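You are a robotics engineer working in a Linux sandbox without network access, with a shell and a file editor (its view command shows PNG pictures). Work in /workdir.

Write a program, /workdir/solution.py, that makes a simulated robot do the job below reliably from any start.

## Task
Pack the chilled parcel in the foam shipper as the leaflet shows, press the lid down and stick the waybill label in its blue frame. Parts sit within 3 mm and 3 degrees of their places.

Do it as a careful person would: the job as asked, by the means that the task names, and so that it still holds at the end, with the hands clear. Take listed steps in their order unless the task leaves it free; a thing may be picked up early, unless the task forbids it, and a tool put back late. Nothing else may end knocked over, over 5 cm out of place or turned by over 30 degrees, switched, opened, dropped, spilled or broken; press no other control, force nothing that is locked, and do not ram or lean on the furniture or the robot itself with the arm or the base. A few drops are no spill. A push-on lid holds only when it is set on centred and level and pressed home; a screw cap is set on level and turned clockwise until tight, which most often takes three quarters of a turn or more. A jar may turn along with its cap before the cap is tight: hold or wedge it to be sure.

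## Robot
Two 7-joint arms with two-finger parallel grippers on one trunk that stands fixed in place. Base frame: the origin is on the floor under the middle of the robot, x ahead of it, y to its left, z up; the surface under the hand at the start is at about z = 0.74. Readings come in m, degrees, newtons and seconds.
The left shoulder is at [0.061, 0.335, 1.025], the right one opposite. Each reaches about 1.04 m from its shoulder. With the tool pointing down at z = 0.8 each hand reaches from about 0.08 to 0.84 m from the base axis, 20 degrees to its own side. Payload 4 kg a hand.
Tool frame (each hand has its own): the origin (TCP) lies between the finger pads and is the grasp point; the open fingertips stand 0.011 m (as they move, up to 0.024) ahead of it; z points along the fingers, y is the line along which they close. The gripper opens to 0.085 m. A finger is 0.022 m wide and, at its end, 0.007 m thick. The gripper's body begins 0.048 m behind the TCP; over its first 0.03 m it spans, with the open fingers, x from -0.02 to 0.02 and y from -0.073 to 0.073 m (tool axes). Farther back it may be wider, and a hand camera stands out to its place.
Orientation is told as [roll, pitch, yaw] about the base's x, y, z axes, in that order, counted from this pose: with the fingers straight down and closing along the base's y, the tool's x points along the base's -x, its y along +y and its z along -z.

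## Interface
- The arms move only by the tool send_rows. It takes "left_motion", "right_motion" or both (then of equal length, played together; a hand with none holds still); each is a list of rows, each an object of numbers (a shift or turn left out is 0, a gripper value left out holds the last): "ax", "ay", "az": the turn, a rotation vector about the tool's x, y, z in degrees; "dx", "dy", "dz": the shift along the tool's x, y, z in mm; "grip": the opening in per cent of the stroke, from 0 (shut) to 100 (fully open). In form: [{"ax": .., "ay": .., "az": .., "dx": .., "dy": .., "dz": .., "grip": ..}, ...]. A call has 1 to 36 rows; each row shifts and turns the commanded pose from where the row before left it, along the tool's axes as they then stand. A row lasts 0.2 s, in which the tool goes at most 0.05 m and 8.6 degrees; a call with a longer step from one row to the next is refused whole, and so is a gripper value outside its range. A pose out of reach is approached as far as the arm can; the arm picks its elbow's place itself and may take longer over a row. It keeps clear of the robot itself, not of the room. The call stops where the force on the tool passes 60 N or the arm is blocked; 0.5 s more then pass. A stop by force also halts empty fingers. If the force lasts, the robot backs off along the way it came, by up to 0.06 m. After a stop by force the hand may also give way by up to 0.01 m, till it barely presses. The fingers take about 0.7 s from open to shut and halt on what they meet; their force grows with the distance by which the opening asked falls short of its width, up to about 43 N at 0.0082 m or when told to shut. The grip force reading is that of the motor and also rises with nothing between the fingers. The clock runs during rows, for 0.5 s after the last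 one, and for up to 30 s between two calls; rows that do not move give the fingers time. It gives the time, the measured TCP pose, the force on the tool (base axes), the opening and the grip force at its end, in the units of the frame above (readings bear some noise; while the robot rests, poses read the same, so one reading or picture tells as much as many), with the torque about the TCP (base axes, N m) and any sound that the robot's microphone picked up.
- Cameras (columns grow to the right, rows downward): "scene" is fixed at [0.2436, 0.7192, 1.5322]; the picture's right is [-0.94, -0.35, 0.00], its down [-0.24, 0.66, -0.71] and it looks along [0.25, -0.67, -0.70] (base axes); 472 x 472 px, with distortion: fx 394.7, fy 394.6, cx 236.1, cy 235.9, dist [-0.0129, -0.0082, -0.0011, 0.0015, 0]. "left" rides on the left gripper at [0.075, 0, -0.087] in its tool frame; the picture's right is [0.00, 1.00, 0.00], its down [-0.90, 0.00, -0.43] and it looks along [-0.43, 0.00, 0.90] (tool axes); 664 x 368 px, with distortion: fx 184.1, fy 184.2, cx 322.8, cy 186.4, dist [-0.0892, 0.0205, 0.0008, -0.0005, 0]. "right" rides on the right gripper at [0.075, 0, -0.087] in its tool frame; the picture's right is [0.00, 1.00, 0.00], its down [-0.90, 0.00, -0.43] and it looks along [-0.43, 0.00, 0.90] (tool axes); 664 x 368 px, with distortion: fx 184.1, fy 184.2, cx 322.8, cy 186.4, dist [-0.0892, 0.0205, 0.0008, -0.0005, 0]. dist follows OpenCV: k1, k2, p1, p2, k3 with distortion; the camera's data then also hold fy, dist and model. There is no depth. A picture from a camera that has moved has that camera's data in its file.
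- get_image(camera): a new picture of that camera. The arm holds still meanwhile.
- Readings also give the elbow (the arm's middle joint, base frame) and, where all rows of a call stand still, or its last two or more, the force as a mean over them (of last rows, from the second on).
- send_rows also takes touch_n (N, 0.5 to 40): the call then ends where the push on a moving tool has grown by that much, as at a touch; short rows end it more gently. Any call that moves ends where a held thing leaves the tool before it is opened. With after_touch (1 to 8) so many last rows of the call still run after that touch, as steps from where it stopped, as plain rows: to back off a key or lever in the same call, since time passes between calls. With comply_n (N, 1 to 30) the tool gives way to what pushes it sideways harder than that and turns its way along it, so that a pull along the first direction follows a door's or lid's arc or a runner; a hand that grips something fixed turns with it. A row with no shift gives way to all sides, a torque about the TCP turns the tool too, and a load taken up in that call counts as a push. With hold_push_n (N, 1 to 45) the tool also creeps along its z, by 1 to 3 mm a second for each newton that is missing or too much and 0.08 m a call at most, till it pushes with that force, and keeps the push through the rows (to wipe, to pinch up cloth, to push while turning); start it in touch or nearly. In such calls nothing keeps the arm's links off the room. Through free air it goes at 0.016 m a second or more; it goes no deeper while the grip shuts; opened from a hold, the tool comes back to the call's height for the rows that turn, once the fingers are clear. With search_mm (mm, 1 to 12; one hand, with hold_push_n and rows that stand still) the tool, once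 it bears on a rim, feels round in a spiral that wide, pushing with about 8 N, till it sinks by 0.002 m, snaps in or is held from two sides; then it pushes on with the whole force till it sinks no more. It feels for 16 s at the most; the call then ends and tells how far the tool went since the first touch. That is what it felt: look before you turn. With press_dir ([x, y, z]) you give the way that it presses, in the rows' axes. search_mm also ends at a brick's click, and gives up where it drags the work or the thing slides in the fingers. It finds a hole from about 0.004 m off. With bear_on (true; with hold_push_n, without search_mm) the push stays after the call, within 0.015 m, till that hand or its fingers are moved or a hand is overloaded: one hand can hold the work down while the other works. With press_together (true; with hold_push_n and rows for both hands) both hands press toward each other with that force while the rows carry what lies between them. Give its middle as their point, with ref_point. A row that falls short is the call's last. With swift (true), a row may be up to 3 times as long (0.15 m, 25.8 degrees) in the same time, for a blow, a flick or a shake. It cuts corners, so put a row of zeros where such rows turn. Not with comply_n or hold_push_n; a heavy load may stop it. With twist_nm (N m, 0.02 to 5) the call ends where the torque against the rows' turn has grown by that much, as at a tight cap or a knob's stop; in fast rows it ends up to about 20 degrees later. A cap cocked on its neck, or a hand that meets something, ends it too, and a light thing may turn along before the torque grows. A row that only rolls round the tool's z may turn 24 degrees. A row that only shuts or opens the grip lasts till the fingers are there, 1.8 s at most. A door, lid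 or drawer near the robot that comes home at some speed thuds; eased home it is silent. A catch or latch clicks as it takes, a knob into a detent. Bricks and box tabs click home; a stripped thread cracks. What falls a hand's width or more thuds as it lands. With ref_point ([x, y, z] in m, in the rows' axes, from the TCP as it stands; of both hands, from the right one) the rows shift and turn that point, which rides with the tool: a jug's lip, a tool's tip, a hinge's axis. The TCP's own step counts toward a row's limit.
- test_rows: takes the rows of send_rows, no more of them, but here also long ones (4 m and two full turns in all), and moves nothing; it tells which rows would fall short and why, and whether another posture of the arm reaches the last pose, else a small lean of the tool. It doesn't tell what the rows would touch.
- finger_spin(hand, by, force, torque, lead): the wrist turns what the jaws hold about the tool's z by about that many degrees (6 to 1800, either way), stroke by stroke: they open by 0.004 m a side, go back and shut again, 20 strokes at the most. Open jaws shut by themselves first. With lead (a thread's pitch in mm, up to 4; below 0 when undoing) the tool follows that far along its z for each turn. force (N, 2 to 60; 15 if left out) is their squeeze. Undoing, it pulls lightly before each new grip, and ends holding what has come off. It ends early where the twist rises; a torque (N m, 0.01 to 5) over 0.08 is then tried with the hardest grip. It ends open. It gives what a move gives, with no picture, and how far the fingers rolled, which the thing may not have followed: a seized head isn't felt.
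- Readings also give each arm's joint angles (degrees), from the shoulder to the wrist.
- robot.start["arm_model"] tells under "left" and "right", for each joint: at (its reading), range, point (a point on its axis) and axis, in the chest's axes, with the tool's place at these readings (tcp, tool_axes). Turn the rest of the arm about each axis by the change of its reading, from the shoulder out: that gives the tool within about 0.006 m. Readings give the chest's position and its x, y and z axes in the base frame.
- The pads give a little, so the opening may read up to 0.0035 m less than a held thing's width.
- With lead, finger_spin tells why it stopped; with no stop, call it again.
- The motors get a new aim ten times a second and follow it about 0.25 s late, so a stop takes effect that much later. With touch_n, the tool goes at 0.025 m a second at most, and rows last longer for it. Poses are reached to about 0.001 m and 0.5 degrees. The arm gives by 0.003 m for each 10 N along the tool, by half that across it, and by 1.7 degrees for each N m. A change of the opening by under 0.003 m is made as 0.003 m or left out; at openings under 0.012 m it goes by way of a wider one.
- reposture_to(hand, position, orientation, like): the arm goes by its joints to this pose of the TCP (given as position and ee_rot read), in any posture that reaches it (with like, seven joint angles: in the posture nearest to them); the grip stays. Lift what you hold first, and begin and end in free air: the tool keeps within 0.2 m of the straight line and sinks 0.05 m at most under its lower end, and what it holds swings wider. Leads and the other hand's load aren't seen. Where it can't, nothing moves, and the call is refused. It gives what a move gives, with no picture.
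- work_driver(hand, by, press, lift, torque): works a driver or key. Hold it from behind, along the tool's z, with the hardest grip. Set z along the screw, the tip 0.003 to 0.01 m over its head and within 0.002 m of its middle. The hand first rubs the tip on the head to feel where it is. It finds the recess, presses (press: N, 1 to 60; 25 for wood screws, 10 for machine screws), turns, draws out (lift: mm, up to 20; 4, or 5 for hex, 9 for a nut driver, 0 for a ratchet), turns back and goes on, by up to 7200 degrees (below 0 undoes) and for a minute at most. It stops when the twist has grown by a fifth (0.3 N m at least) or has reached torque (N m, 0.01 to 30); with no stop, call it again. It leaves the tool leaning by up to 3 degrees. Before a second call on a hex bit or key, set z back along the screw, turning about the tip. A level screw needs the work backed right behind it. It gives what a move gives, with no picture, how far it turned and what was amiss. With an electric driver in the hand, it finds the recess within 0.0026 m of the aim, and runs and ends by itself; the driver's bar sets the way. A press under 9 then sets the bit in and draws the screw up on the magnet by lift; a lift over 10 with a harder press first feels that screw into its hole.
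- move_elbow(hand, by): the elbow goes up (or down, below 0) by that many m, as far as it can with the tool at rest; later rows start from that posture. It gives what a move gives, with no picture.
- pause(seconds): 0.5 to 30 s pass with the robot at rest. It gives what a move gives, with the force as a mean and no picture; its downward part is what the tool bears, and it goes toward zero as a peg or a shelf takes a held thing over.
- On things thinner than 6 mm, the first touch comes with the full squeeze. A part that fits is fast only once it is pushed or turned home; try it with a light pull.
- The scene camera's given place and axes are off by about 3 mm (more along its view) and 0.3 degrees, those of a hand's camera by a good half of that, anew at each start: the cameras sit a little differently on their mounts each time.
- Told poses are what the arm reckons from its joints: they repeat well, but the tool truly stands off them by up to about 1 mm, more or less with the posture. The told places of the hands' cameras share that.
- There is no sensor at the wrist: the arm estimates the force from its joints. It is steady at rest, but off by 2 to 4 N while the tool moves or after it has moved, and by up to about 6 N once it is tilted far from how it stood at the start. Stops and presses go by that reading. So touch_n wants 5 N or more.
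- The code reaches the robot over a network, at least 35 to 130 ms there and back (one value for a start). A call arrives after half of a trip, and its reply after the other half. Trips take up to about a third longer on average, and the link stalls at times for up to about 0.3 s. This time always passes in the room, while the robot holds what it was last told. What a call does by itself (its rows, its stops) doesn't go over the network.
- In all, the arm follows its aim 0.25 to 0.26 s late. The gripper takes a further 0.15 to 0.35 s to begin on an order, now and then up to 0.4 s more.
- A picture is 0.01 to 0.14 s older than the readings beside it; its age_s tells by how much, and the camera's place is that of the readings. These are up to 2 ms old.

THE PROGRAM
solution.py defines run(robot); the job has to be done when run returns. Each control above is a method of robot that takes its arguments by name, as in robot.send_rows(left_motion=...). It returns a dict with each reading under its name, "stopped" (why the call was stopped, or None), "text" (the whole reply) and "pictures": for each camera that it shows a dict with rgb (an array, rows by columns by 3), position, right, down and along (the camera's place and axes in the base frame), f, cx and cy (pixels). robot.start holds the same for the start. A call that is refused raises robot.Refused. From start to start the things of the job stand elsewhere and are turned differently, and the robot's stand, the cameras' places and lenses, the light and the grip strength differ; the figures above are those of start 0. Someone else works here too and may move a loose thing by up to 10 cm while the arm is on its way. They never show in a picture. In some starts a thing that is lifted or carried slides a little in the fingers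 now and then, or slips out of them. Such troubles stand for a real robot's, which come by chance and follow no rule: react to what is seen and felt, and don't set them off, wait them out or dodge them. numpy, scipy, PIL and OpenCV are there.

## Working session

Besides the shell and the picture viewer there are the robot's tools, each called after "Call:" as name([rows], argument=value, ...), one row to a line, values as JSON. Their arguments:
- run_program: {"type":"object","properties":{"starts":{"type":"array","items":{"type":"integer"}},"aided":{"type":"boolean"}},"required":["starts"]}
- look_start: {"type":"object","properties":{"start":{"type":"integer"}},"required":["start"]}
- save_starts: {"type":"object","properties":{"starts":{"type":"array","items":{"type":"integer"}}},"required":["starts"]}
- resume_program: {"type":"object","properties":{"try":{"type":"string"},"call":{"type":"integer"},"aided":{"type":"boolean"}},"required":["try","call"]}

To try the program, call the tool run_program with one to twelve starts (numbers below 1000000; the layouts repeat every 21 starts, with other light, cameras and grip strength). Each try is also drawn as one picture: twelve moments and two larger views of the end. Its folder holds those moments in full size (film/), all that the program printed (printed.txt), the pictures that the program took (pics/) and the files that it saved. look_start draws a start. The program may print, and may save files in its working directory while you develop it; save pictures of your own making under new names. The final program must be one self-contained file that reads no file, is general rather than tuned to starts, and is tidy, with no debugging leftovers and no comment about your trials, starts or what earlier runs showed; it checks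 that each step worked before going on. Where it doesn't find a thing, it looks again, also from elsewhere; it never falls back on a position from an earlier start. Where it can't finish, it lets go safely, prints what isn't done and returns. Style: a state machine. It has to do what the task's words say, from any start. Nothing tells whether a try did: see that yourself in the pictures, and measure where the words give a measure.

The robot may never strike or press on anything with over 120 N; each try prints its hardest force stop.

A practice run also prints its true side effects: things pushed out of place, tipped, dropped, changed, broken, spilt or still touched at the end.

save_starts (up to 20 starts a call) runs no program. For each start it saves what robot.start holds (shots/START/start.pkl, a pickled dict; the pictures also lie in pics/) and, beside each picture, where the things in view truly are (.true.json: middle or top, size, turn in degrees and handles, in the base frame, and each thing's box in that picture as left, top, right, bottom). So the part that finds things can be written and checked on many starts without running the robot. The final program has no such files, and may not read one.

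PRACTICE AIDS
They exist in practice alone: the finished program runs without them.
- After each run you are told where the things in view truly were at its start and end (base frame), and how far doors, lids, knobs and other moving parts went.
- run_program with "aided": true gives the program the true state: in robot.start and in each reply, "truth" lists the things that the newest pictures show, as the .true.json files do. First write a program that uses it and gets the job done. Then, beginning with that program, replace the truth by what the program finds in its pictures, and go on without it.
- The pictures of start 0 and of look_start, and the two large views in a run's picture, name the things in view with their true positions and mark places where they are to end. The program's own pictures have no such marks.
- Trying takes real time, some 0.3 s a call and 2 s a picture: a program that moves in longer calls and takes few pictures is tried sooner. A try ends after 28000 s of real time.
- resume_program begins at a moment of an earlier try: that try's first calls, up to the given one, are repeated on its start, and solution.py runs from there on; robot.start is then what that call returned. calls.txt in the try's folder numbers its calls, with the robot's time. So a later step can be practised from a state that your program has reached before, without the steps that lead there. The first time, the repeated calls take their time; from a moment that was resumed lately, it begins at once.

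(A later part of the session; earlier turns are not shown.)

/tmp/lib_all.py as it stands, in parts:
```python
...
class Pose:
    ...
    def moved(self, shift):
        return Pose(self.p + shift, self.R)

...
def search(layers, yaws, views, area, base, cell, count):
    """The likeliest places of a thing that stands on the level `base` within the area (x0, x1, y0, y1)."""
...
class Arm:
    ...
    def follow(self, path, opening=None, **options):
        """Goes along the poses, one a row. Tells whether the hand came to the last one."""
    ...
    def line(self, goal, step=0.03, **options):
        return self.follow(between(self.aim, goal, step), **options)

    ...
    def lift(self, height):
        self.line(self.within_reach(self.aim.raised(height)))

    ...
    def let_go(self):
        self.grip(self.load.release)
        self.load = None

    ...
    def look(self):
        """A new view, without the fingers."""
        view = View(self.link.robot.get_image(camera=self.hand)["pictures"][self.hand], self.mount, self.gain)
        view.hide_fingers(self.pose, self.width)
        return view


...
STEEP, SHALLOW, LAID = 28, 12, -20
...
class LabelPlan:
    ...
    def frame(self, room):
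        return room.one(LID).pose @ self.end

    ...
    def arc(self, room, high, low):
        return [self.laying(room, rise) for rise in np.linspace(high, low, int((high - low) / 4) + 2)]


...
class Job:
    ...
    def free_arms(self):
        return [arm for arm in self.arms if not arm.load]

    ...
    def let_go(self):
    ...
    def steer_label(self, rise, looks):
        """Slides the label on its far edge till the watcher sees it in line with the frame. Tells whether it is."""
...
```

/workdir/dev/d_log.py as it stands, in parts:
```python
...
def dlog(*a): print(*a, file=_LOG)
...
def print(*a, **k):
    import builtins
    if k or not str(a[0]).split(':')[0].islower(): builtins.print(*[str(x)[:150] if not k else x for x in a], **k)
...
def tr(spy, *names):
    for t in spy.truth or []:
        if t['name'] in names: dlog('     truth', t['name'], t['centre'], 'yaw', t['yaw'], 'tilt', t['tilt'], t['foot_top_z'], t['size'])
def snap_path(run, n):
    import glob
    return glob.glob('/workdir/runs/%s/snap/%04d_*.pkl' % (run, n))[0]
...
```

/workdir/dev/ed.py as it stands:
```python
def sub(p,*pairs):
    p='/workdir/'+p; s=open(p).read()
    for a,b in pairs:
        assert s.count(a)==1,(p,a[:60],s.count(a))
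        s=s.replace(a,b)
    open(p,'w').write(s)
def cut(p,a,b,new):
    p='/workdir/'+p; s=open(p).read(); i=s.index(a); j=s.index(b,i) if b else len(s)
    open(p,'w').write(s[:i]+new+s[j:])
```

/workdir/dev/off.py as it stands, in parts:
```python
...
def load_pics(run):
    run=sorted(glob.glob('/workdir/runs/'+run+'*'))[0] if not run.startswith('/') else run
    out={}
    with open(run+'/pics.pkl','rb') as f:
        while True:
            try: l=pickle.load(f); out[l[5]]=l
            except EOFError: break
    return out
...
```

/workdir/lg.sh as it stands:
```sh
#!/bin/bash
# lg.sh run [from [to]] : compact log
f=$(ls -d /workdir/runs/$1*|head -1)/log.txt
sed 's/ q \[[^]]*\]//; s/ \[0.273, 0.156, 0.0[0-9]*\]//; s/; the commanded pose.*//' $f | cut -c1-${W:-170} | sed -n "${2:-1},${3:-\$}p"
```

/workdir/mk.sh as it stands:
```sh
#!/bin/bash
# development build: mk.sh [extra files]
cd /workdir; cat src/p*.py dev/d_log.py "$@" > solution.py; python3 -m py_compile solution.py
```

```bash
cd /workdir && for d in runs/0[5-8]*_start*; do f=$d/log.txt; [ -f $f ] || continue; n=$(grep -n "== stick_label" $f | head -1 | cut -d: -f1); [ -n "$n" ] || continue; python3 - $f $n <<'E'
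import sys,re
L=open(sys.argv[1]).read().split('\n')[int(sys.argv[2]):]
try: k=next(i for i,l in enumerate(L) if l.startswith('== '))
except StopIteration: k=len(L)
S=L[:k]; pics=[l for l in S if 'label-lid' in l]; sends=[l for l in S if 'send_' in l]
fin=[l for l in L[k:] if 'label-lid' in l]
g=lambda l: re.search(r'label-lid (\[.*?\]) yaw (\S+) tilt (\S+)',l).groups()
sd=lambda l: re.search(r' n(\d+) \[\S+ \S+ (\S+)\] F (\[.*?\]) w (\S+)',l).groups()
s=int(sys.argv[1].split('start')[1].split('/')[0])
pw=[l for l in L[k:] if 'send_' in l and re.search(r' w 0.000\d? ',l)]
print(sys.argv[1][5:8],'s%-3d L%-2d'%(s,s%21),'shallow',g(pics[-1]) if pics else '', 'draw',sd(sends[-3]) if len(sends)>2 else '','shut',sd(pw[0])[3] if pw else '','end',g(fin[0]) if fin else '')
E
done 2>&1 | sed "s/'//g" | sort -k3,3V | cut -c1-170
```

```text
070 s63  L0  shallow ([8.0, 0.1, 48.0], 0.0, 27) draw (19, 0.8889, [0.8, 1.5, 0.7], 0.012) shut  end ([0.0, 0.0, 19.0], 0.0, 0)
072 s84  L0  shallow ([8.0, 0.1, 47.0], 0.0, 26) draw (19, 0.8888, [0.3, 4.0, 3.8], 0.0115) shut  end ([0.0, 0.0, 19.0], 0.0, 0)
082 s63  L0  shallow ([8.0, 0.0, 49.0], 0.0, 27) draw (19, 0.8895, [0.7, 1.5, -0.5], 0.0115) shut  end ([-1.0, -0.0, 19.0], 0.0, 0)
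051 s43  L1  shallow ([1.0, 0.0, 19.0], 0.0, 0) draw (4, 0.9844, [-1.5, -0.5, -2.7], 0.0119) shut  end 
052 s43  L1  shallow ([-0.0, 2.0, 19.0], 0.0, 0) draw (3, 0.9237, [-1.0, 0.5, -3.5], 0.0119) shut  end 
053 s43  L1  shallow ([10.0, 0.2, 50.0], 0.0, 29) draw (11, 0.9176, [-1.7, -0.3, -2.5], 0.0119) shut  end ([-1.0, 1.0, 19.0], 0.0, 0)
058 s43  L1  shallow ([0.0, 0.0, 19.0], -1.0, 0) draw (3, 0.8932, [0.3, 0.0, -2.3], 0.0119) shut  end 
069 s64  L1  shallow ([10.0, 0.1, 50.0], 0.0, 29) draw (19, 0.8941, [-2.2, -0.7, 0.3], 0.0121) shut  end ([-1.0, 1.0, 19.0], 0.0, 0)
072 s85  L1  shallow ([11.0, 0.2, 50.0], 0.0, 29) draw (19, 0.893, [1.7, 1.5, 0.7], 0.012) shut  end ([1.0, 0.0, 19.0], 0.0, 0)
069 s65  L2  shallow ([8.0, -0.4, 48.0], 0.0, 26) draw (19, 0.8893, [-1.9, 3.2, 2.6], 0.0115) shut  end ([-0.9, 1.0, 19.0], 0.0, 0)
069 s66  L3  shallow ([8.0, -0.5, 48.0], -1.0, 27) draw (19, 0.888, [3.3, 0.4, 2.6], 0.0116) shut  end ([0.1, 1.0, 19.0], -1.0, 0)
080 s87  L3  shallow ([8.1, 0.4, 48.0], 0.0, 27) draw (19, 0.8895, [2.8, 1.5, 2.7], 0.0116) shut  end ([-1.0, 0.1, 19.0], 0.0, 0)
070 s67  L4  shallow ([8.0, -0.0, 48.0], 0.0, 27) draw (19, 0.8891, [-0.9, 3.9, -1.5], 0.0119) shut  end ([-1.0, 0.0, 19.0], 0.0, 0)
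080 s88  L4  shallow ([8.0, -0.0, 48.0], 0.0, 27) draw (19, 0.8887, [-0.2, 1.0, -0.3], 0.0121) shut  end ([0.0, 0.0, 19.0], 0.0, 0)
070 s68  L5  shallow ([7.0, 0.6, 48.0], 1.0, 26) draw (19, 0.8887, [3.5, 4.2, -1.3], 0.0115) shut  end ([-2.0, -0.2, 19.0], 1.0, 0)
080 s89  L5  shallow ([8.1, -0.4, 49.0], 0.0, 28) draw (19, 0.8895, [-2.3, 0.6, -1.5], 0.012) shut  end ([0.0, 0.0, 19.0], 0.0, 0)
070 s69  L6  shallow ([9.0, -0.4, 48.0], 0.0, 27) draw (19, 0.8884, [-0.2, -0.2, -1.6], 0.0115) shut  end ([1.0, -0.0, 19.0], 0.0, 0)
080 s90  L6  shallow ([9.0, 0.6, 48.0], 0.0, 26) draw (19, 0.8881, [-2.9, 3.0, 1.4], 0.0112) shut  end ([-1.0, 1.0, 19.0], 0.0, 0)
070 s70  L7  shallow ([8.0, 0.8, 48.0], 1.0, 27) draw (19, 0.8888, [-1.6, 2.4, 6.6], 0.0112) shut  end ([-1.0, 0.0, 19.0], 1.0, 0)
080 s91  L7  shallow ([8.0, -0.2, 48.0], 0.0, 27) draw (19, 0.8891, [-3.9, 6.7, 0.4], 0.0116) shut  end ([-1.0, 0.0, 19.0], 0.0, 0)
070 s71  L8  shallow ([10.3, 0.8, 51.0], -1.0, 29) draw (19, 0.8937, [0.6, -0.8, 0.6], 0.012) shut  end ([0.4, 0.9, 19.0], -1.0, 0)
080 s92  L8  shallow ([9.8, -0.1, 50.0], 0.0, 28) draw (19, 0.8923, [-0.9, 1.9, -0.5], 0.012) shut  end ([-1.3, -0.5, 19.0], 0.0, 0)
050 s51  L9  shallow ([-1.0, 0.1, 19.0], 0.0, 0) draw (4, 0.9923, [-0.4, 0.7, 1.0], 0.0119) shut  end 
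055 s51  L9  shallow ([12.0, 0.3, 52.0], 0.0, 30) draw (11, 0.9258, [-0.8, 1.7, 0.2], 0.0119) shut  end ([-0.9, 1.1, 19.0], -1.0, 0)
057 s51  L9  shallow ([0.0, 0.0, 19.0], -1.0, 0) draw (3, 0.8985, [-0.2, 1.8, 2.0], 0.0119) shut  end 
070 s72  L9  shallow ([13.0, -0.9, 53.0], -1.0, 31) draw (19, 0.8988, [0.8, 0.9, 1.6], 0.0119) shut  end ([0.9, -1.1, 19.0], -1.0, 0)
080 s93  L9  shallow ([12.0, 0.3, 52.0], 0.0, 31) draw (19, 0.8981, [-2.1, -1.5, 0.6], 0.0119) shut  end ([1.0, -0.1, 19.0], 0.0, 0)
082 s72  L9  shallow ([12.0, 0.2, 52.0], 0.0, 31) draw (19, 0.8979, [0.8, 1.8, 1.4], 0.0119) shut 0.0003 end ([-53.6, 65.9, 85.0], 0.0, 57)
070 s73  L10 shallow ([11.0, -0.3, 52.0], 0.0, 30) draw (19, 0.8976, [-0.9, 1.7, -0.4], 0.0121) shut  end ([-1.1, -0.9, 19.0], 0.0, 0)
080 s94  L10 shallow ([12.1, 0.6, 52.0], 0.0, 30) draw (19, 0.8978, [0.7, -0.6, 2.0], 0.012) shut  end ([0.0, 0.0, 19.0], 0.0, 0)
082 s73  L10 shallow ([12.0, -0.4, 52.0], -1.0, 30) draw (19, 0.8975, [-1.0, 1.4, 0.0], 0.0121) shut  end ([0.0, 0.0, 19.0], -1.0, 0)
054 s53  L11 shallow ([8.0, 0.6, 48.0], 0.0, 27) draw (12, 0.9098, [-0.5, -1.1, -1.5], 0.0119) shut  end ([0.0, 0.0, 19.0], 0.0, 0)
056 s53  L11 shallow ([-0.9, 1.0, 20.0], 0.0, 2) draw (3, 0.8882, [-1.9, -0.6, -0.7], 0.0119) shut  end 
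059 s53  L11 shallow ([8.0, -0.4, 48.0], 0.0, 27) draw (19, 0.8878, [-2.8, 1.7, -0.1], 0.0116) shut  end ([-1.0, 0.1, 19.0], 0.0, 0)
072 s74  L11 shallow ([8.0, -0.4, 48.0], 0.0, 27) draw (19, 0.8887, [-0.7, 1.1, 1.1], 0.0117) shut  end ([0.1, 2.0, 19.0], 0.0, 0)
080 s95  L11 shallow ([8.0, -0.4, 48.0], 0.0, 26) draw (19, 0.8882, [-0.9, 1.8, 0.3], 0.0115) shut  end ([0.0, 0.0, 19.0], 0.0, 0)
069 s54  L12 shallow ([8.2, -0.2, 48.0], 0.0, 27) draw (19, 0.8883, [1.3, -1.6, 0.5], 0.0117) shut  end ([0.8, 1.2, 19.0], 0.0, 0)
070 s12  L12 shallow ([8.0, 0.8, 48.0], 0.0, 27) draw (19, 0.889, [2.7, 3.7, 4.2], 0.0115) shut  end ([0.0, 0.0, 19.0], 0.0, 0)
072 s75  L12 shallow ([9.0, 1.0, 48.0], 0.0, 27) draw (19, 0.8882, [5.5, 2.9, -0.8], 0.0116) shut  end ([-1.4, 1.7, 19.0], 1.0, 0)
080 s96  L12 shallow ([7.3, -0.4, 48.0], 0.0, 26) draw (19, 0.8885, [3.1, 0.8, -0.2], 0.0116) shut  end ([-1.0, -0.2, 19.0], 0.0, 0)
070 s55  L13 shallow ([8.1, -0.3, 48.0], 0.0, 27) draw (19, 0.8883, [-2.4, 3.7, 2.2], 0.0118) shut  end ([-1.1, 0.9, 19.0], 0.0, 0)
072 s76  L13 shallow ([8.1, -0.3, 48.0], 0.0, 26) draw (19, 0.8882, [-0.8, 1.3, 1.4], 0.0115) shut  end ([0.0, 0.0, 19.0], 0.0, 0)
082 s76  L13 shallow ([8.1, -0.3, 48.0], 0.0, 26) draw (19, 0.8892, [-1.1, 1.2, 3.0], 0.0115) shut  end ([-4.0, -0.3, 19.0], 0.0, 0)
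082 s97  L13 shallow ([7.1, -0.4, 48.0], 0.0, 27) draw (19, 0.8882, [-0.8, 4.7, 2.2], 0.0116) shut  end ([-1.0, -0.1, 19.0], 0.0, 0)
069 s56  L14 shallow ([8.0, 0.1, 48.0], 0.0, 27) draw (19, 0.8884, [-0.7, 2.1, 0.7], 0.0115) shut  end ([-1.0, -0.0, 19.0], 0.0, 0)
072 s77  L14 shallow ([7.0, -0.9, 48.0], -1.0, 27) draw (19, 0.8889, [-0.1, 2.4, -1.0], 0.0115) shut  end ([-1.0, -0.0, 19.0], -1.0, 0)
069 s57  L15 shallow ([7.0, 0.8, 48.0], 0.0, 27) draw (19, 0.8893, [-0.3, 2.3, 1.1], 0.0115) shut  end ([0.0, 1.0, 19.0], 0.0, 0)
072 s78  L15 shallow ([7.0, 0.8, 48.0], 0.0, 27) draw (19, 0.889, [-0.2, 1.0, 0.0], 0.0116) shut  end ([-1.0, 0.0, 19.0], 0.0, 0)
070 s58  L16 shallow ([8.0, 0.1, 48.0], 1.0, 27) draw (19, 0.8895, [1.2, 2.8, 0.9], 0.0116) shut  end ([-1.0, -0.0, 19.0], 0.0, 0)
072 s79  L16 shallow ([8.0, 0.1, 48.0], 0.0, 27) draw (19, 0.8886, [-0.5, 2.2, -0.1], 0.0113) shut  end ([1.0, 0.0, 19.0], 0.0, 0)
069 s59  L17 shallow ([9.0, 1.0, 48.0], 0.0, 27) draw (19, 0.8893, [1.0, 1.0, -1.1], 0.0121) shut  end ([0.0, 1.0, 19.0], 0.0, 0)
072 s80  L17 shallow ([7.0, 0.0, 48.0], 0.0, 27) draw (19, 0.8891, [-2.5, 2.0, 0.7], 0.012) shut  end ([1.0, 1.0, 19.0], 0.0, 0)
069 s60  L18 shallow ([8.2, 0.7, 48.0], 1.0, 27) draw (19, 0.889, [6.3, 3.7, 1.5], 0.0116) shut  end ([-1.0, 0.2, 19.0], 1.0, 0)
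072 s81  L18 shallow ([8.1, -0.3, 48.0], 0.0, 27) draw (19, 0.8893, [2.6, -1.3, 3.2], 0.0115) shut  end ([-2.1, -0.7, 19.0], 0.0, 0)
069 s61  L19 shallow ([7.0, 0.8, 48.0], 0.0, 26) draw (19, 0.8887, [0.2, 3.5, 1.1], 0.0115) shut  end ([-1.0, 1.0, 19.0], 0.0, 0)
070 s61  L19 shallow ([8.0, 0.8, 47.0], 0.0, 26) draw (19, 0.8887, [-0.6, 2.6, 2.4], 0.0115) shut  end ([0.0, 1.0, 19.0], 0.0, 0)
072 s82  L19 shallow ([7.0, 0.8, 48.0], 0.0, 26) draw (19, 0.8891, [-0.4, 2.9, 0.5], 0.0116) shut  end ([-1.0, 1.0, 19.0], 0.0, 0)
```

```bash
cd /workdir && ls runs/082_start72/snap | tail -32 | head -12; ls runs/082_start76/snap | tail -6; cat dev/x38.py; cat dev/show.py; ls -t dev/x*.py | head -20 | tr '\n' ' '; grep -l "stick_label" dev/x*.py; sed -n 340,356p runs/082_start72/calls.txt
```

```text
0418_choose.pkl
0426_recover.pkl
0428_seek.pkl
0431_recover.pkl
0433_choose.pkl
0441_recover.pkl
0443_seek.pkl
0455_recover.pkl
0457_choose.pkl
0493_choose.pkl
0516_choose.pkl
0575_recover.pkl
0331_pinch_label.pkl
0340_post_watcher.pkl
0343_lay_label.pkl
0349_stick_label.pkl
0356_choose.pkl
0408_choose.pkl
RESUME = (snap_path('076_start22', 76), 'hand_over')
def STOP_AT(job, name): return name == 'choose' or job.setbacks > 2
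# show.py out cols scale run:n,n,n [run:n ...]  (overlay of true poses if OV=1)
from off import *
ims=[]; sc=float(sys.argv[3])
for a in sys.argv[4:]:
    run,ns=a.split(':'); P=load_pics(run)
    for n in map(int,ns.split(',')):
        v,l,S=runview(run,n,P)
        if not os.environ.get('MASK'): v.clear[:]=1
        im=overlay(v,[],1); im=cv2.resize(im,None,fx=sc,fy=sc,interpolation=cv2.INTER_CUBIC)
        cv2.putText(im,'%s #%d %s %s'%(run,n,l[0],l[1]),(3,12),0,0.45,(0,255,255)); ims.append(im)
c=int(sys.argv[2]); H=max(i.shape[0] for i in ims);W=max(i.shape[1] for i in ims)
ims=[cv2.copyMakeBorder(i,0,H-i.shape[0],0,W-i.shape[1],0) for i in ims]
while len(ims)%c: ims.append(np.zeros_like(ims[0]))
cv2.imwrite('/workdir/v/'+sys.argv[1]+'.png',np.vstack([np.hstack(ims[i:i+c]) for i in range(0,len(ims),c)]))
dev/x39.py dev/x38.py dev/x37.py dev/x36.py dev/x31.py dev/x30.py dev/x27.py dev/x26.py dev/x25.py dev/x24.py dev/x23.py dev/x22.py dev/x20.py dev/x21.py dev/x19.py dev/x18.py dev/x17.py dev/x16.py dev/x15.py dev/x14.py dev/x20.py
dev/x24.py
340 516.9 s send_rows
341 517.0 s get_image
342 518.4 s send_rows
343 518.5 s get_image
344 520.8 s send_rows
345 520.9 s get_image
346 522.1 s send_rows
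347 522.3 s get_image
348 525.3 s send_rows
349 526.5 s send_rows
350 530.9 s send_rows
351 532.5 s send_rows
352 534.9 s send_rows
353 535.2 s test_rows
354 539.6 s send_rows
355 539.7 s test_rows
356 541.7 s send_rows
```

```bash
cd /workdir && cat > dev/x40.py <<'E'
RESUME = (snap_path('082_start72', 343), 'stick_label')
def HOOK(job, spy):
    plan, arm, room, watcher = job.plan, job.plan.arm, job.room, job.free_arms()[0]
    dlog('slope', plan.slope, 'flip', plan.flip, 'swing', plan.swing)
    def see(what):
        dlog('-- ' + what); watcher.look(); tr(spy, 'waybill label')
    arm.follow(plan.arc(room, STEEP, SHALLOW))
    job.steer_label(SHALLOW, 4)
    arm.follow(plan.arc(room, SHALLOW, LAID)); see('laid')
    arm.let_go(); see('open')
    for k in range(2):
        arm.line(arm.aim.moved(-0.013 * plan.frame(room).R[:, 0]), 0.0015); see('draw')
    arm.line(arm.aim.moved(-0.02 * arm.aim.R[:, 2]), 0.005); see('back')
    arm.lift(0.06); see('lift'); arm.look()
E
./mk.sh dev/x40.py; python3 dev/../dev/ed.py; cd dev; python3 show.py s72 2 1.4 082_start72:347,383,386,389
```

```text
(no output)
```

Call:
resume_program(try="082_start72", call=343, aided=true)

```text
start 72: the program ran to its end; ended at 539 s after 21 calls; force stops 0; side effects: none; picture: runs/083_start72/film.png
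truly, at the start (base frame, m): foam shipper middle [0.397, -0.002, 0.771], turned 4.0 degrees; long divider middle [0.763, -0.02, 0.767], turned -90.0 degrees; short divider middle [0.725, -0.02, 0.767], turned -90.0 degrees; short divider middle [0.687, -0.02, 0.767], turned -90.0 degrees; chilli sauce bottle middle [0.34, -0.158, 0.779], turned 86.0 degrees; honey bottle middle [0.607, -0.15, 0.779], turned -146.0 degrees; chilli sauce bottle middle [0.609, -0.4, 0.779], turned -125.0 degrees; chilli sauce bottle middle [0.46, -0.381, 0.779], turned -177.0 degrees; honey bottle middle [0.512, -0.234, 0.779], turned 153.0 degrees; chilli sauce bottle middle [0.459, -0.143, 0.779], turned -68.0 degrees; ice brick middle [0.385, 0.226, 0.774], turned 61.0 degrees; ice brick middle [0.713, 0.382, 0.774], turned -1.0 degrees; ice brick middle [0.646, 0.362, 0.774], turned -121.0 degrees; ice brick middle [0.848, 0.337, 0.774], turned -26.0 degrees; foam lid middle [0.603, 0.227, 0.777], turned -8.0 degrees; waybill label middle [0.731, -0.292, 0.815], turned -89.0 degrees
truly, at the end (base frame, m): foam shipper middle [0.398, -0.002, 0.771], turned 4.0 degrees; foam lid middle [0.398, -0.001, 0.831], turned 4.0 degrees; waybill label middle [0.399, -0.002, 0.85], turned 94.0 degrees; leaflet middle [0.882, 0.019, 0.873], turned -89.0 degrees; label feeder middle [0.749, -0.292, 0.777], turned -89.0 degrees
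```

View /workdir/v/s72.png

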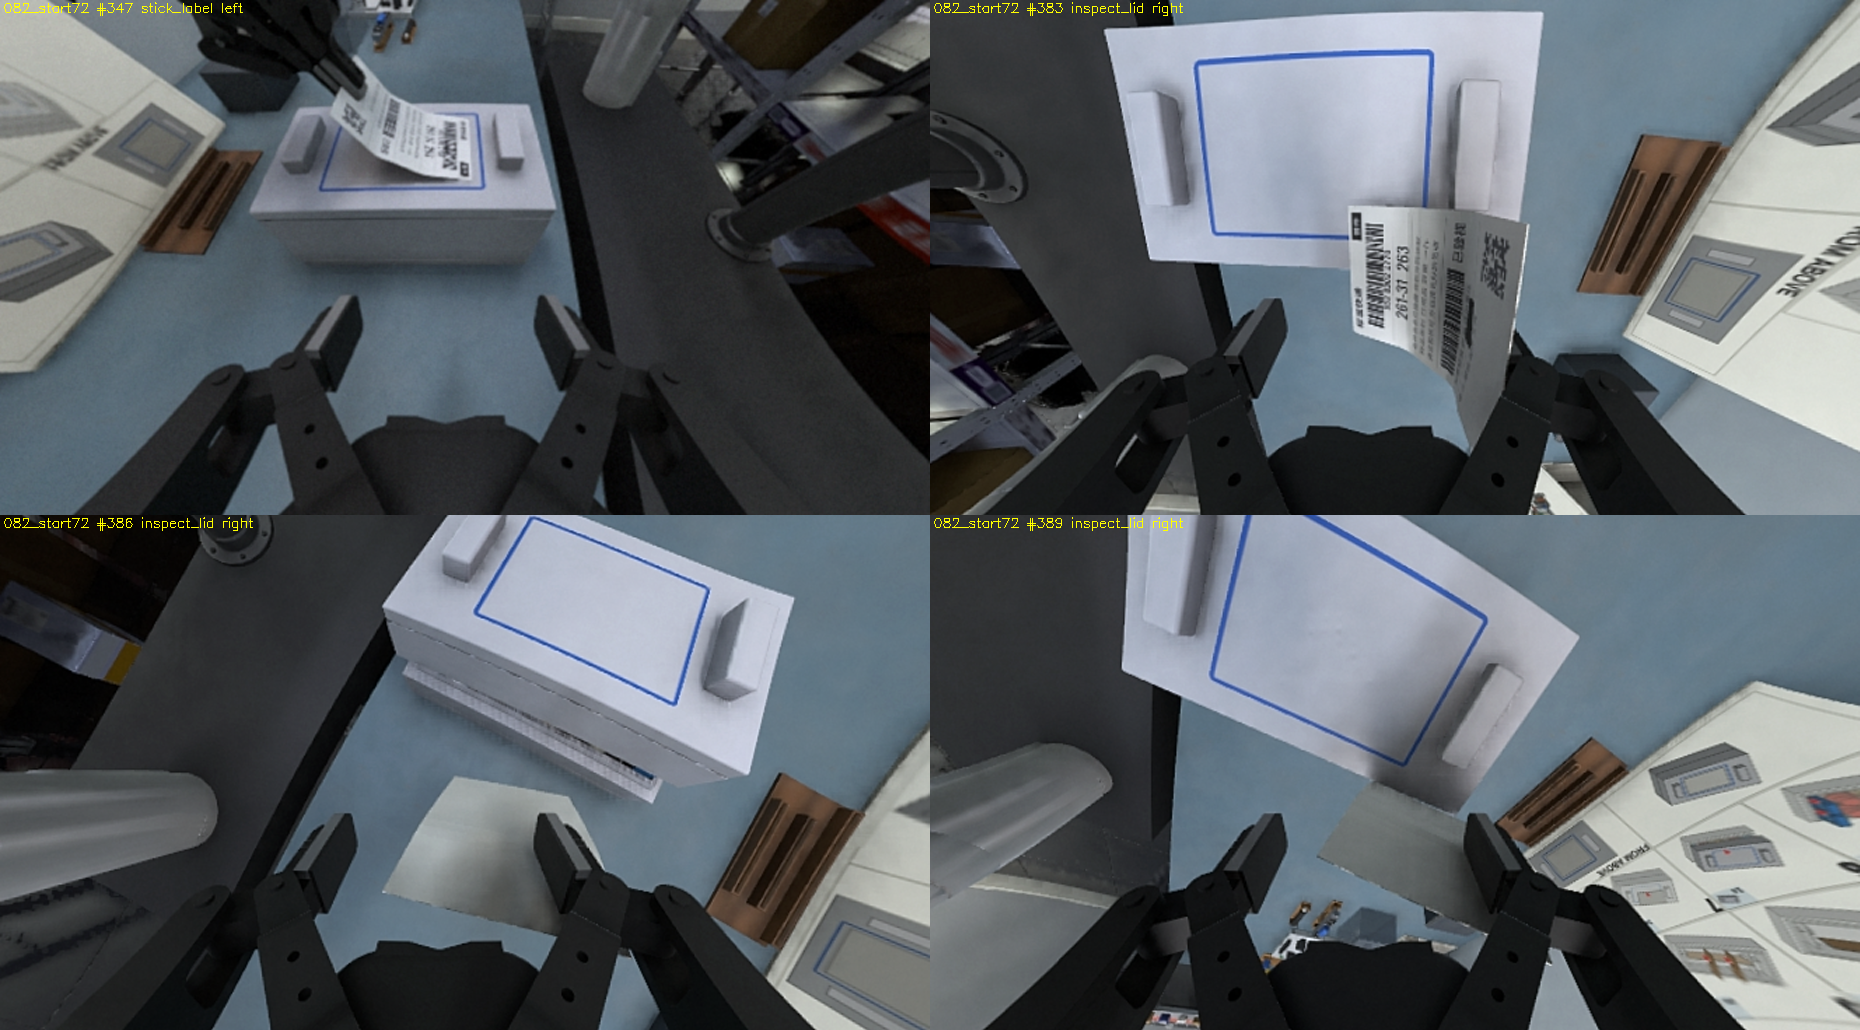

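```bash
cd /workdir && W=170 ./lg.sh 083_start72 | grep -v "fit\[" ; cd dev; python3 - <<'E'
from off import *
P=load_pics('083_start72'); ns=sorted(P)[-7:-1]
ims=[cv2.resize(P[n][2]['rgb'][10:170,180:440,::-1],None,fx=2.5,fy=2.5,interpolation=cv2.INTER_CUBIC) for n in ns]
cv2.imwrite('/workdir/v/s72.png',np.vstack([np.hstack(ims[:3]),np.hstack(ims[3:])]))
E
cat x20.py x24.py
```

```text
slope 56 flip -1 swing 0
  #344 t520.5 send_ r n7 [0.4416, 0.0011, 0.9216] F [1.5, 1.4, 2.0] w 0.0003 35.5 
  #345 pic left | label-lid [11.0, -0.8, 52.0] yaw -1.0 tilt 30 z [0.85, 0.916] lid tilt 0 | lid true-believed [0.4, -0.2, -0.0]
     match [-1.1, -0.9, -0.1, 8.8] 0.9
  #346 t521.9 send_ r n2 [0.4405, -0.0003, 0.9217] F [1.4, 1.9, 1.3] w 0.0003 34.9 
  #347 pic left | label-lid [12.1, 1.2, 52.0] yaw -1.0 tilt 31 z [0.85, 0.916] lid tilt 0 | lid true-believed [0.4, -0.2, -0.0]
     match [-0.0, 1.1, -0.3, 8.8] 0.9
  #348 t523.2 send_ r n2 [0.4403, 0.001, 0.9218] F [1.2, 0.6, 1.1] w 0.0003 34.9 
  #349 pic left | label-lid [12.0, -0.8, 52.0] yaw 0.0 tilt 31 z [0.85, 0.916] lid tilt 0 | lid true-believed [0.4, -0.2, -0.0]
     match [0.2, -1.3, 0.0, 8.1] 0.9
  #350 t524.5 send_ r n2 [0.4404, -0.0004, 0.9218] F [1.5, 1.6, 1.0] w 0.0003 35.2 
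  #351 pic left | label-lid [12.1, 1.2, 52.0] yaw 0.0 tilt 30 z [0.85, 0.916] lid tilt 0 | lid true-believed [0.4, -0.2, -0.0]
     match [0.2, 0.8, -0.1, 9.1] 0.9
  #352 t527.6 send_ r n11 [0.4474, -0.0001, 0.8981] F [1.0, 1.1, 2.3] w 0.0003 35.2 
-- laid
  #353 pic left | label-lid [8.1, 1.4, 40.0] yaw 0.0 tilt 8 z [0.85, 0.892] lid tilt 0 | lid true-believed [0.4, -0.2, -0.0]
     truth waybill label [0.389, -0.003, 0.871] yaw 94.0 tilt 8 [0.85, 0.892] [0.092, 0.13, 0.0]
  #354 t528.9 send_ r n1 [0.4474, -0.0001, 0.8982] F [1.6, 0.8, 2.1] w 0.0119 0.1 
-- open
  #355 pic left | label-lid [7.1, 0.5, 38.0] yaw 0.0 tilt 7 z [0.85, 0.889] lid tilt 0 | lid true-believed [1.4, -1.2, -0.0]
     truth waybill label [0.391, -0.003, 0.869] yaw 94.0 tilt 7 [0.85, 0.889] [0.092, 0.13, 0.0]
  #356 t531.6 send_ r n10 [0.4604, 0.0016, 0.8979] F [1.3, 1.2, 1.3] w 0.0119 0.1 
-- draw
  #357 pic left | label-lid [2.1, 0.9, 35.0] yaw 0.0 tilt 13 z [0.85, 0.883] lid tilt 0 | lid true-believed [1.4, -0.2, -0.0]
     truth waybill label [0.396, -0.002, 0.866] yaw 94.0 tilt 13 [0.85, 0.883] [0.092, 0.13, 0.0]
  #358 t534.5 send_ r n10 [0.4727, 0.0023, 0.8983] F [1.7, 1.7, 1.0] w 0.0119 0.0 
-- draw
  #359 pic left | label-lid [-0.9, 1.1, 19.0] yaw 0.0 tilt 0 z [0.85, 0.85] lid tilt 0 | lid true-believed [1.4, -0.2, -0.0]
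     truth waybill label [0.399, -0.002, 0.85] yaw 94.0 tilt 0 [0.85, 0.85] [0.092, 0.13, 0.0]
  #360 t536.2 send_ r n5 [0.4849, 0.0028, 0.9156] F [1.3, 0.3, 0.1] w 0.0119 0.0 
-- back
  #361 pic left | label-lid [-0.9, 1.1, 19.0] yaw 0.0 tilt 0 z [0.85, 0.85] lid tilt 0 | lid true-believed [1.4, -0.2, -0.0]
     truth waybill label [0.399, -0.002, 0.85] yaw 94.0 tilt 0 [0.85, 0.85] [0.092, 0.13, 0.0]
  #362 t538.6 send_ r n3 [0.484, 0.0028, 0.9569] F [1.0, 0.9, 1.0] w 0.0119 0.1 right hand out of reach, approached as far as the arm can: row 2 (row 2: joint 6 at its en
-- lift
  #363 pic left | label-lid [-0.9, 1.1, 19.0] yaw 0.0 tilt 0 z [0.85, 0.85] lid tilt 0 | lid true-believed [1.4, -0.2, -0.0]
     truth waybill label [0.399, -0.002, 0.85] yaw 94.0 tilt 0 [0.85, 0.85] [0.092, 0.13, 0.0]
  #364 pic right | label-lid [-0.9, 1.1, 19.0] yaw 0.0 tilt 0 z [0.85, 0.85] lid tilt 0 | lid true-believed [1.4, -0.2, -0.0]
== end t538.6
RESUME = (snap_path('034_start27', 558), 'stick_label')
def HOOK(job, spy):
    spy.state='x'
    plan, room = job.plan, job.room; arm=plan.arm; w=job.free_arms()[0]; post=w.aim
    def look(tag, rise):
        dlog('--', tag); v=w.look(); job.print.match(v, plan.frame(room), rise)
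    arm.follow(plan.arc(room,STEEP,7))
    axes=hand_axes(plan.frame(room).yaw, -30); spot=plan.frame(room).at(FAR_PANEL)
    pad=Pose(spot - tip_ahead(0) * axes[:, 2] + 0.011 * abs(axes[2, 0]) * UP, axes)
    w.travel(pad.raised(0.02),room,opening=0)
    for h in (0.004,0.001,-0.001,-0.003,-0.005,-0.007):
        w.line(pad.raised(h),0.003); w.follow([w.aim]*2); arm.look(); tr(spy,'foam lid')
    w.look()
    w.line(pad.raised(0.02),0.003); arm.look()
RESUME = (snap_path('045_start43', 331), 'post_watcher')
STOP_AT = lambda job, name: name == 'press_label'
def _stick(self):
    plan, arm, room, watcher = self.plan, self.plan.arm, self.room, self.free_arms()[0]
    arm.follow(plan.arc(room, STEEP, SHALLOW))
    self.steer_label(SHALLOW, 4)
    arm.follow(plan.arc(room, SHALLOW, LAID))
    plan.thing.pose, plan.thing.place = plan.frame(room), LABEL_PLACE
    watcher.look()
    arm.let_go()
    watcher.look()
    for k in range(5):
        arm.line(arm.aim.moved(-0.005 * plan.frame(room).R[:, 0]), 0.003)
        watcher.look()
    arm.line(arm.aim.moved(-0.02 * arm.aim.R[:, 2]), 0.005)
    watcher.look()
    arm.lift(0.06)
    self.print.match(watcher.look(), plan.frame(room))
    return self.choose
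Job.stick_label = _stick
```

View /workdir/v/s72.png

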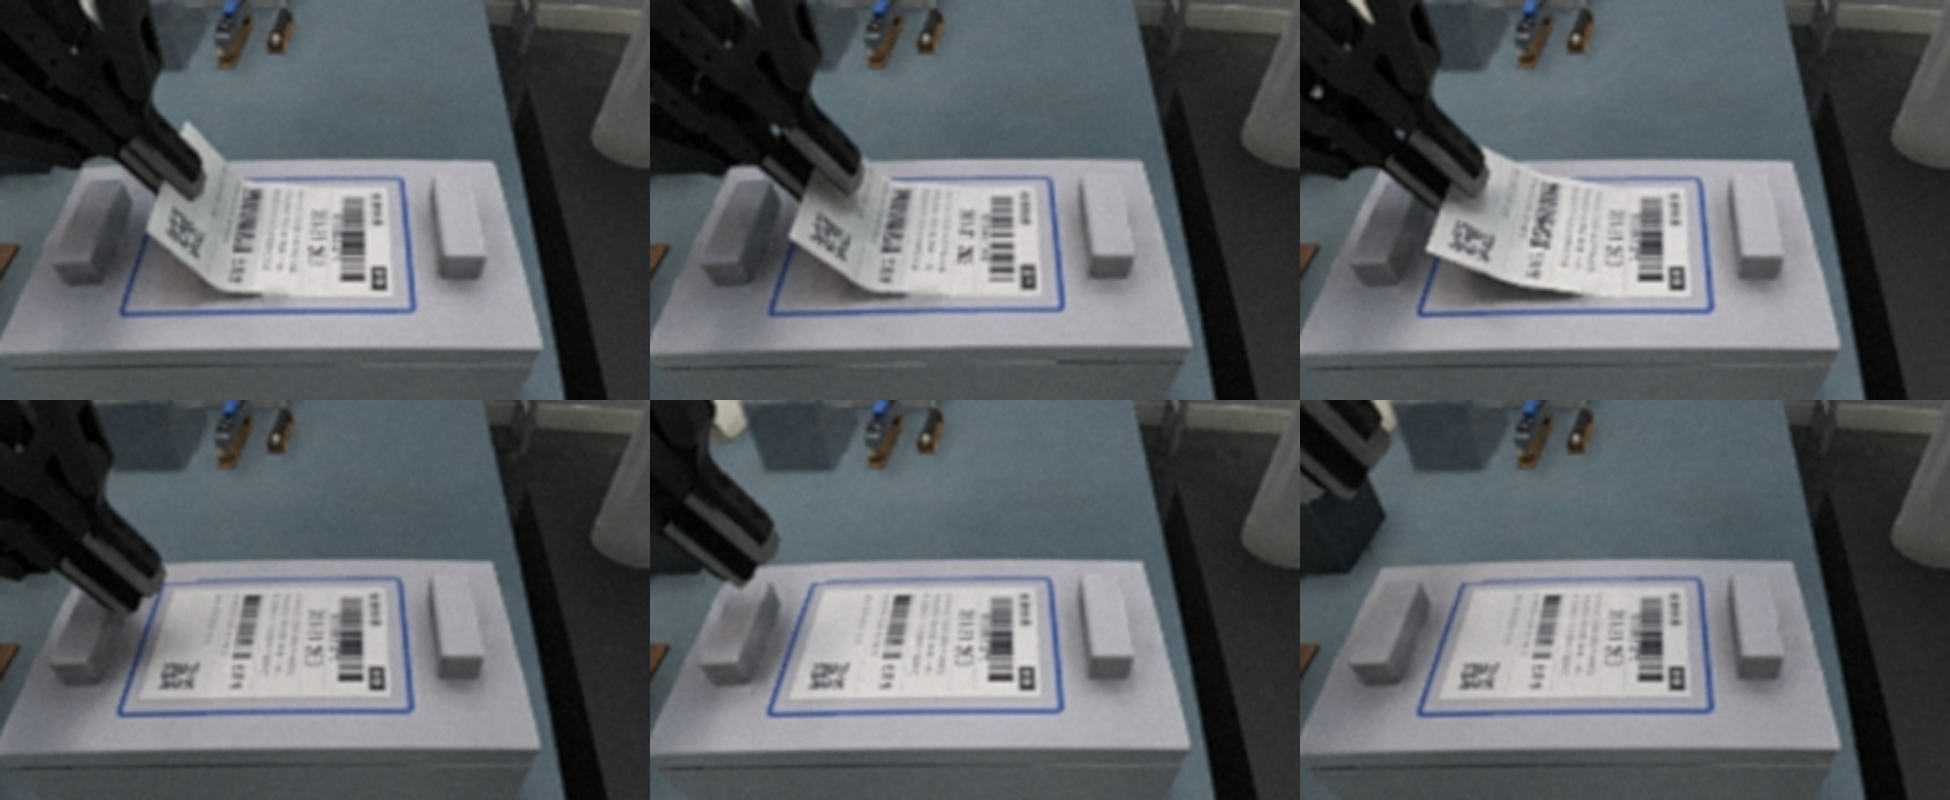

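```bash
cd /workdir && cat > dev/x40.py <<'E'
RESUME = (snap_path('082_start72', 343), 'stick_label')
def HOOK(job, spy):
    spy.n = 348
    plan, arm, room, watcher = job.plan, job.plan.arm, job.room, job.free_arms()[0]
    arm.aim = arm.pose
    def see(what):
        dlog('-- ' + what); watcher.look(); tr(spy, 'waybill label')
    see('laid')
    arm.let_go(); see('open')
    for k in range(2):
        arm.line(arm.aim.moved(-0.013 * plan.frame(room).R[:, 0]), 0.0015); see('draw')
    arm.line(arm.aim.moved(-0.02 * arm.aim.R[:, 2]), 0.005); see('back')
    arm.lift(0.06); see('lift')
E
./mk.sh dev/x40.py; cat > dev/lab.py <<'E'
from off import *
P=load_pics(sys.argv[1]); ns=[n for n in sorted(P) if P[n][1]==sys.argv[2]][-6:]
x0,y0=map(int,sys.argv[3:5])
ims=[cv2.resize(P[n][2]['rgb'][y0:y0+160,x0:x0+260,::-1],None,fx=2,fy=2,interpolation=cv2.INTER_CUBIC) for n in ns]
while len(ims)<6: ims.append(0*ims[0])
cv2.imwrite('/workdir/v/lab.png',np.vstack([np.hstack(ims[:3]),np.hstack(ims[3:])]))
E
```

```text
(no output)
```

Call:
resume_program(try="082_start72", call=348, aided=true)

```text
start 72: the program ran to its end; ended at 536 s after 11 calls; force stops 0; side effects: none; picture: runs/084_start72/film.png
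truly, at the start (base frame, m): foam shipper middle [0.397, -0.002, 0.771], turned 4.0 degrees; long divider middle [0.763, -0.02, 0.767], turned -90.0 degrees; short divider middle [0.725, -0.02, 0.767], turned -90.0 degrees; short divider middle [0.687, -0.02, 0.767], turned -90.0 degrees; chilli sauce bottle middle [0.34, -0.158, 0.779], turned 86.0 degrees; honey bottle middle [0.607, -0.15, 0.779], turned -146.0 degrees; chilli sauce bottle middle [0.609, -0.4, 0.779], turned -125.0 degrees; chilli sauce bottle middle [0.46, -0.381, 0.779], turned -177.0 degrees; honey bottle middle [0.512, -0.234, 0.779], turned 153.0 degrees; chilli sauce bottle middle [0.459, -0.143, 0.779], turned -68.0 degrees; ice brick middle [0.385, 0.226, 0.774], turned 61.0 degrees; ice brick middle [0.713, 0.382, 0.774], turned -1.0 degrees; ice brick middle [0.646, 0.362, 0.774], turned -121.0 degrees; ice brick middle [0.848, 0.337, 0.774], turned -26.0 degrees; foam lid middle [0.603, 0.227, 0.777], turned -8.0 degrees; waybill label middle [0.731, -0.292, 0.815], turned -89.0 degrees
truly, at the end (base frame, m): foam shipper middle [0.398, -0.002, 0.771], turned 4.0 degrees; foam lid middle [0.398, -0.001, 0.831], turned 4.0 degrees; waybill label middle [0.399, -0.001, 0.85], turned 94.0 degrees; leaflet middle [0.882, 0.019, 0.873], turned -89.0 degrees; label feeder middle [0.749, -0.292, 0.777], turned -89.0 degrees
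```

```bash
cd /workdir && W=150 ./lg.sh 084_start72 | grep -v "fit\[" ; cd dev; python3 lab.py 084_start72 left 180 10
```

```text
-- laid
  #349 pic left | label-lid [8.1, 1.4, 40.0] yaw 0.0 tilt 5 z [0.85, 0.892] lid tilt 0 | lid true-believed [0.4, -0.2, -0.0]
     truth waybill label [0.389, -0.003, 0.871] yaw 94.0 tilt 5 [0.85, 0.892] [0.092, 0.13, 0.0]
  #350 t526.6 send_ r n1 [0.4478, 0.0001, 0.8979] F [1.7, 1.5, 1.6] w 0.0119 0.1 
-- open
  #351 pic left | label-lid [6.1, 0.6, 38.0] yaw -1.0 tilt 5 z [0.85, 0.889] lid tilt 0 | lid true-believed [1.4, -0.2, -0.0]
     truth waybill label [0.392, -0.002, 0.869] yaw 93.0 tilt 5 [0.85, 0.889] [0.092, 0.13, 0.0]
  #352 t529.3 send_ r n10 [0.4605, 0.0014, 0.8979] F [1.4, 0.0, 2.0] w 0.0119 0.1 
-- draw
  #353 pic left | label-lid [2.1, 0.9, 35.0] yaw 0.0 tilt 13 z [0.85, 0.882] lid tilt 0 | lid true-believed [1.4, -0.2, -0.0]
     truth waybill label [0.396, -0.002, 0.866] yaw 94.0 tilt 13 [0.85, 0.882] [0.092, 0.13, 0.0]
  #354 t532.1 send_ r n10 [0.4733, 0.0022, 0.8979] F [0.8, 0.8, 0.9] w 0.0119 0.1 
-- draw
  #355 pic left | label-lid [-1.0, 0.1, 19.0] yaw 0.0 tilt 0 z [0.85, 0.85] lid tilt 0 | lid true-believed [1.4, -0.2, -0.0]
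     truth waybill label [0.399, -0.001, 0.85] yaw 94.0 tilt 0 [0.85, 0.85] [0.092, 0.13, 0.0]
  #356 t533.8 send_ r n5 [0.4847, 0.0031, 0.9151] F [1.0, 1.2, 0.5] w 0.0119 0.1 
-- back
  #357 pic left | label-lid [-1.0, 0.1, 19.0] yaw 0.0 tilt 0 z [0.85, 0.85] lid tilt 0 | lid true-believed [1.4, -0.2, -0.0]
     truth waybill label [0.399, -0.001, 0.85] yaw 94.0 tilt 0 [0.85, 0.85] [0.092, 0.13, 0.0]
  #358 t536.3 send_ r n3 [0.4852, 0.0025, 0.9591] F [1.3, 0.2, 0.4] w 0.0119 0.0 right hand out of reach, approached as far as the arm can: row 2 (row
-- lift
  #359 pic left | label-lid [-1.0, 0.1, 19.0] yaw 0.0 tilt 0 z [0.85, 0.85] lid tilt 0 | lid true-believed [1.4, -0.2, -0.0]
     truth waybill label [0.399, -0.001, 0.85] yaw 94.0 tilt 0 [0.85, 0.85] [0.092, 0.13, 0.0]
== end t536.3
```

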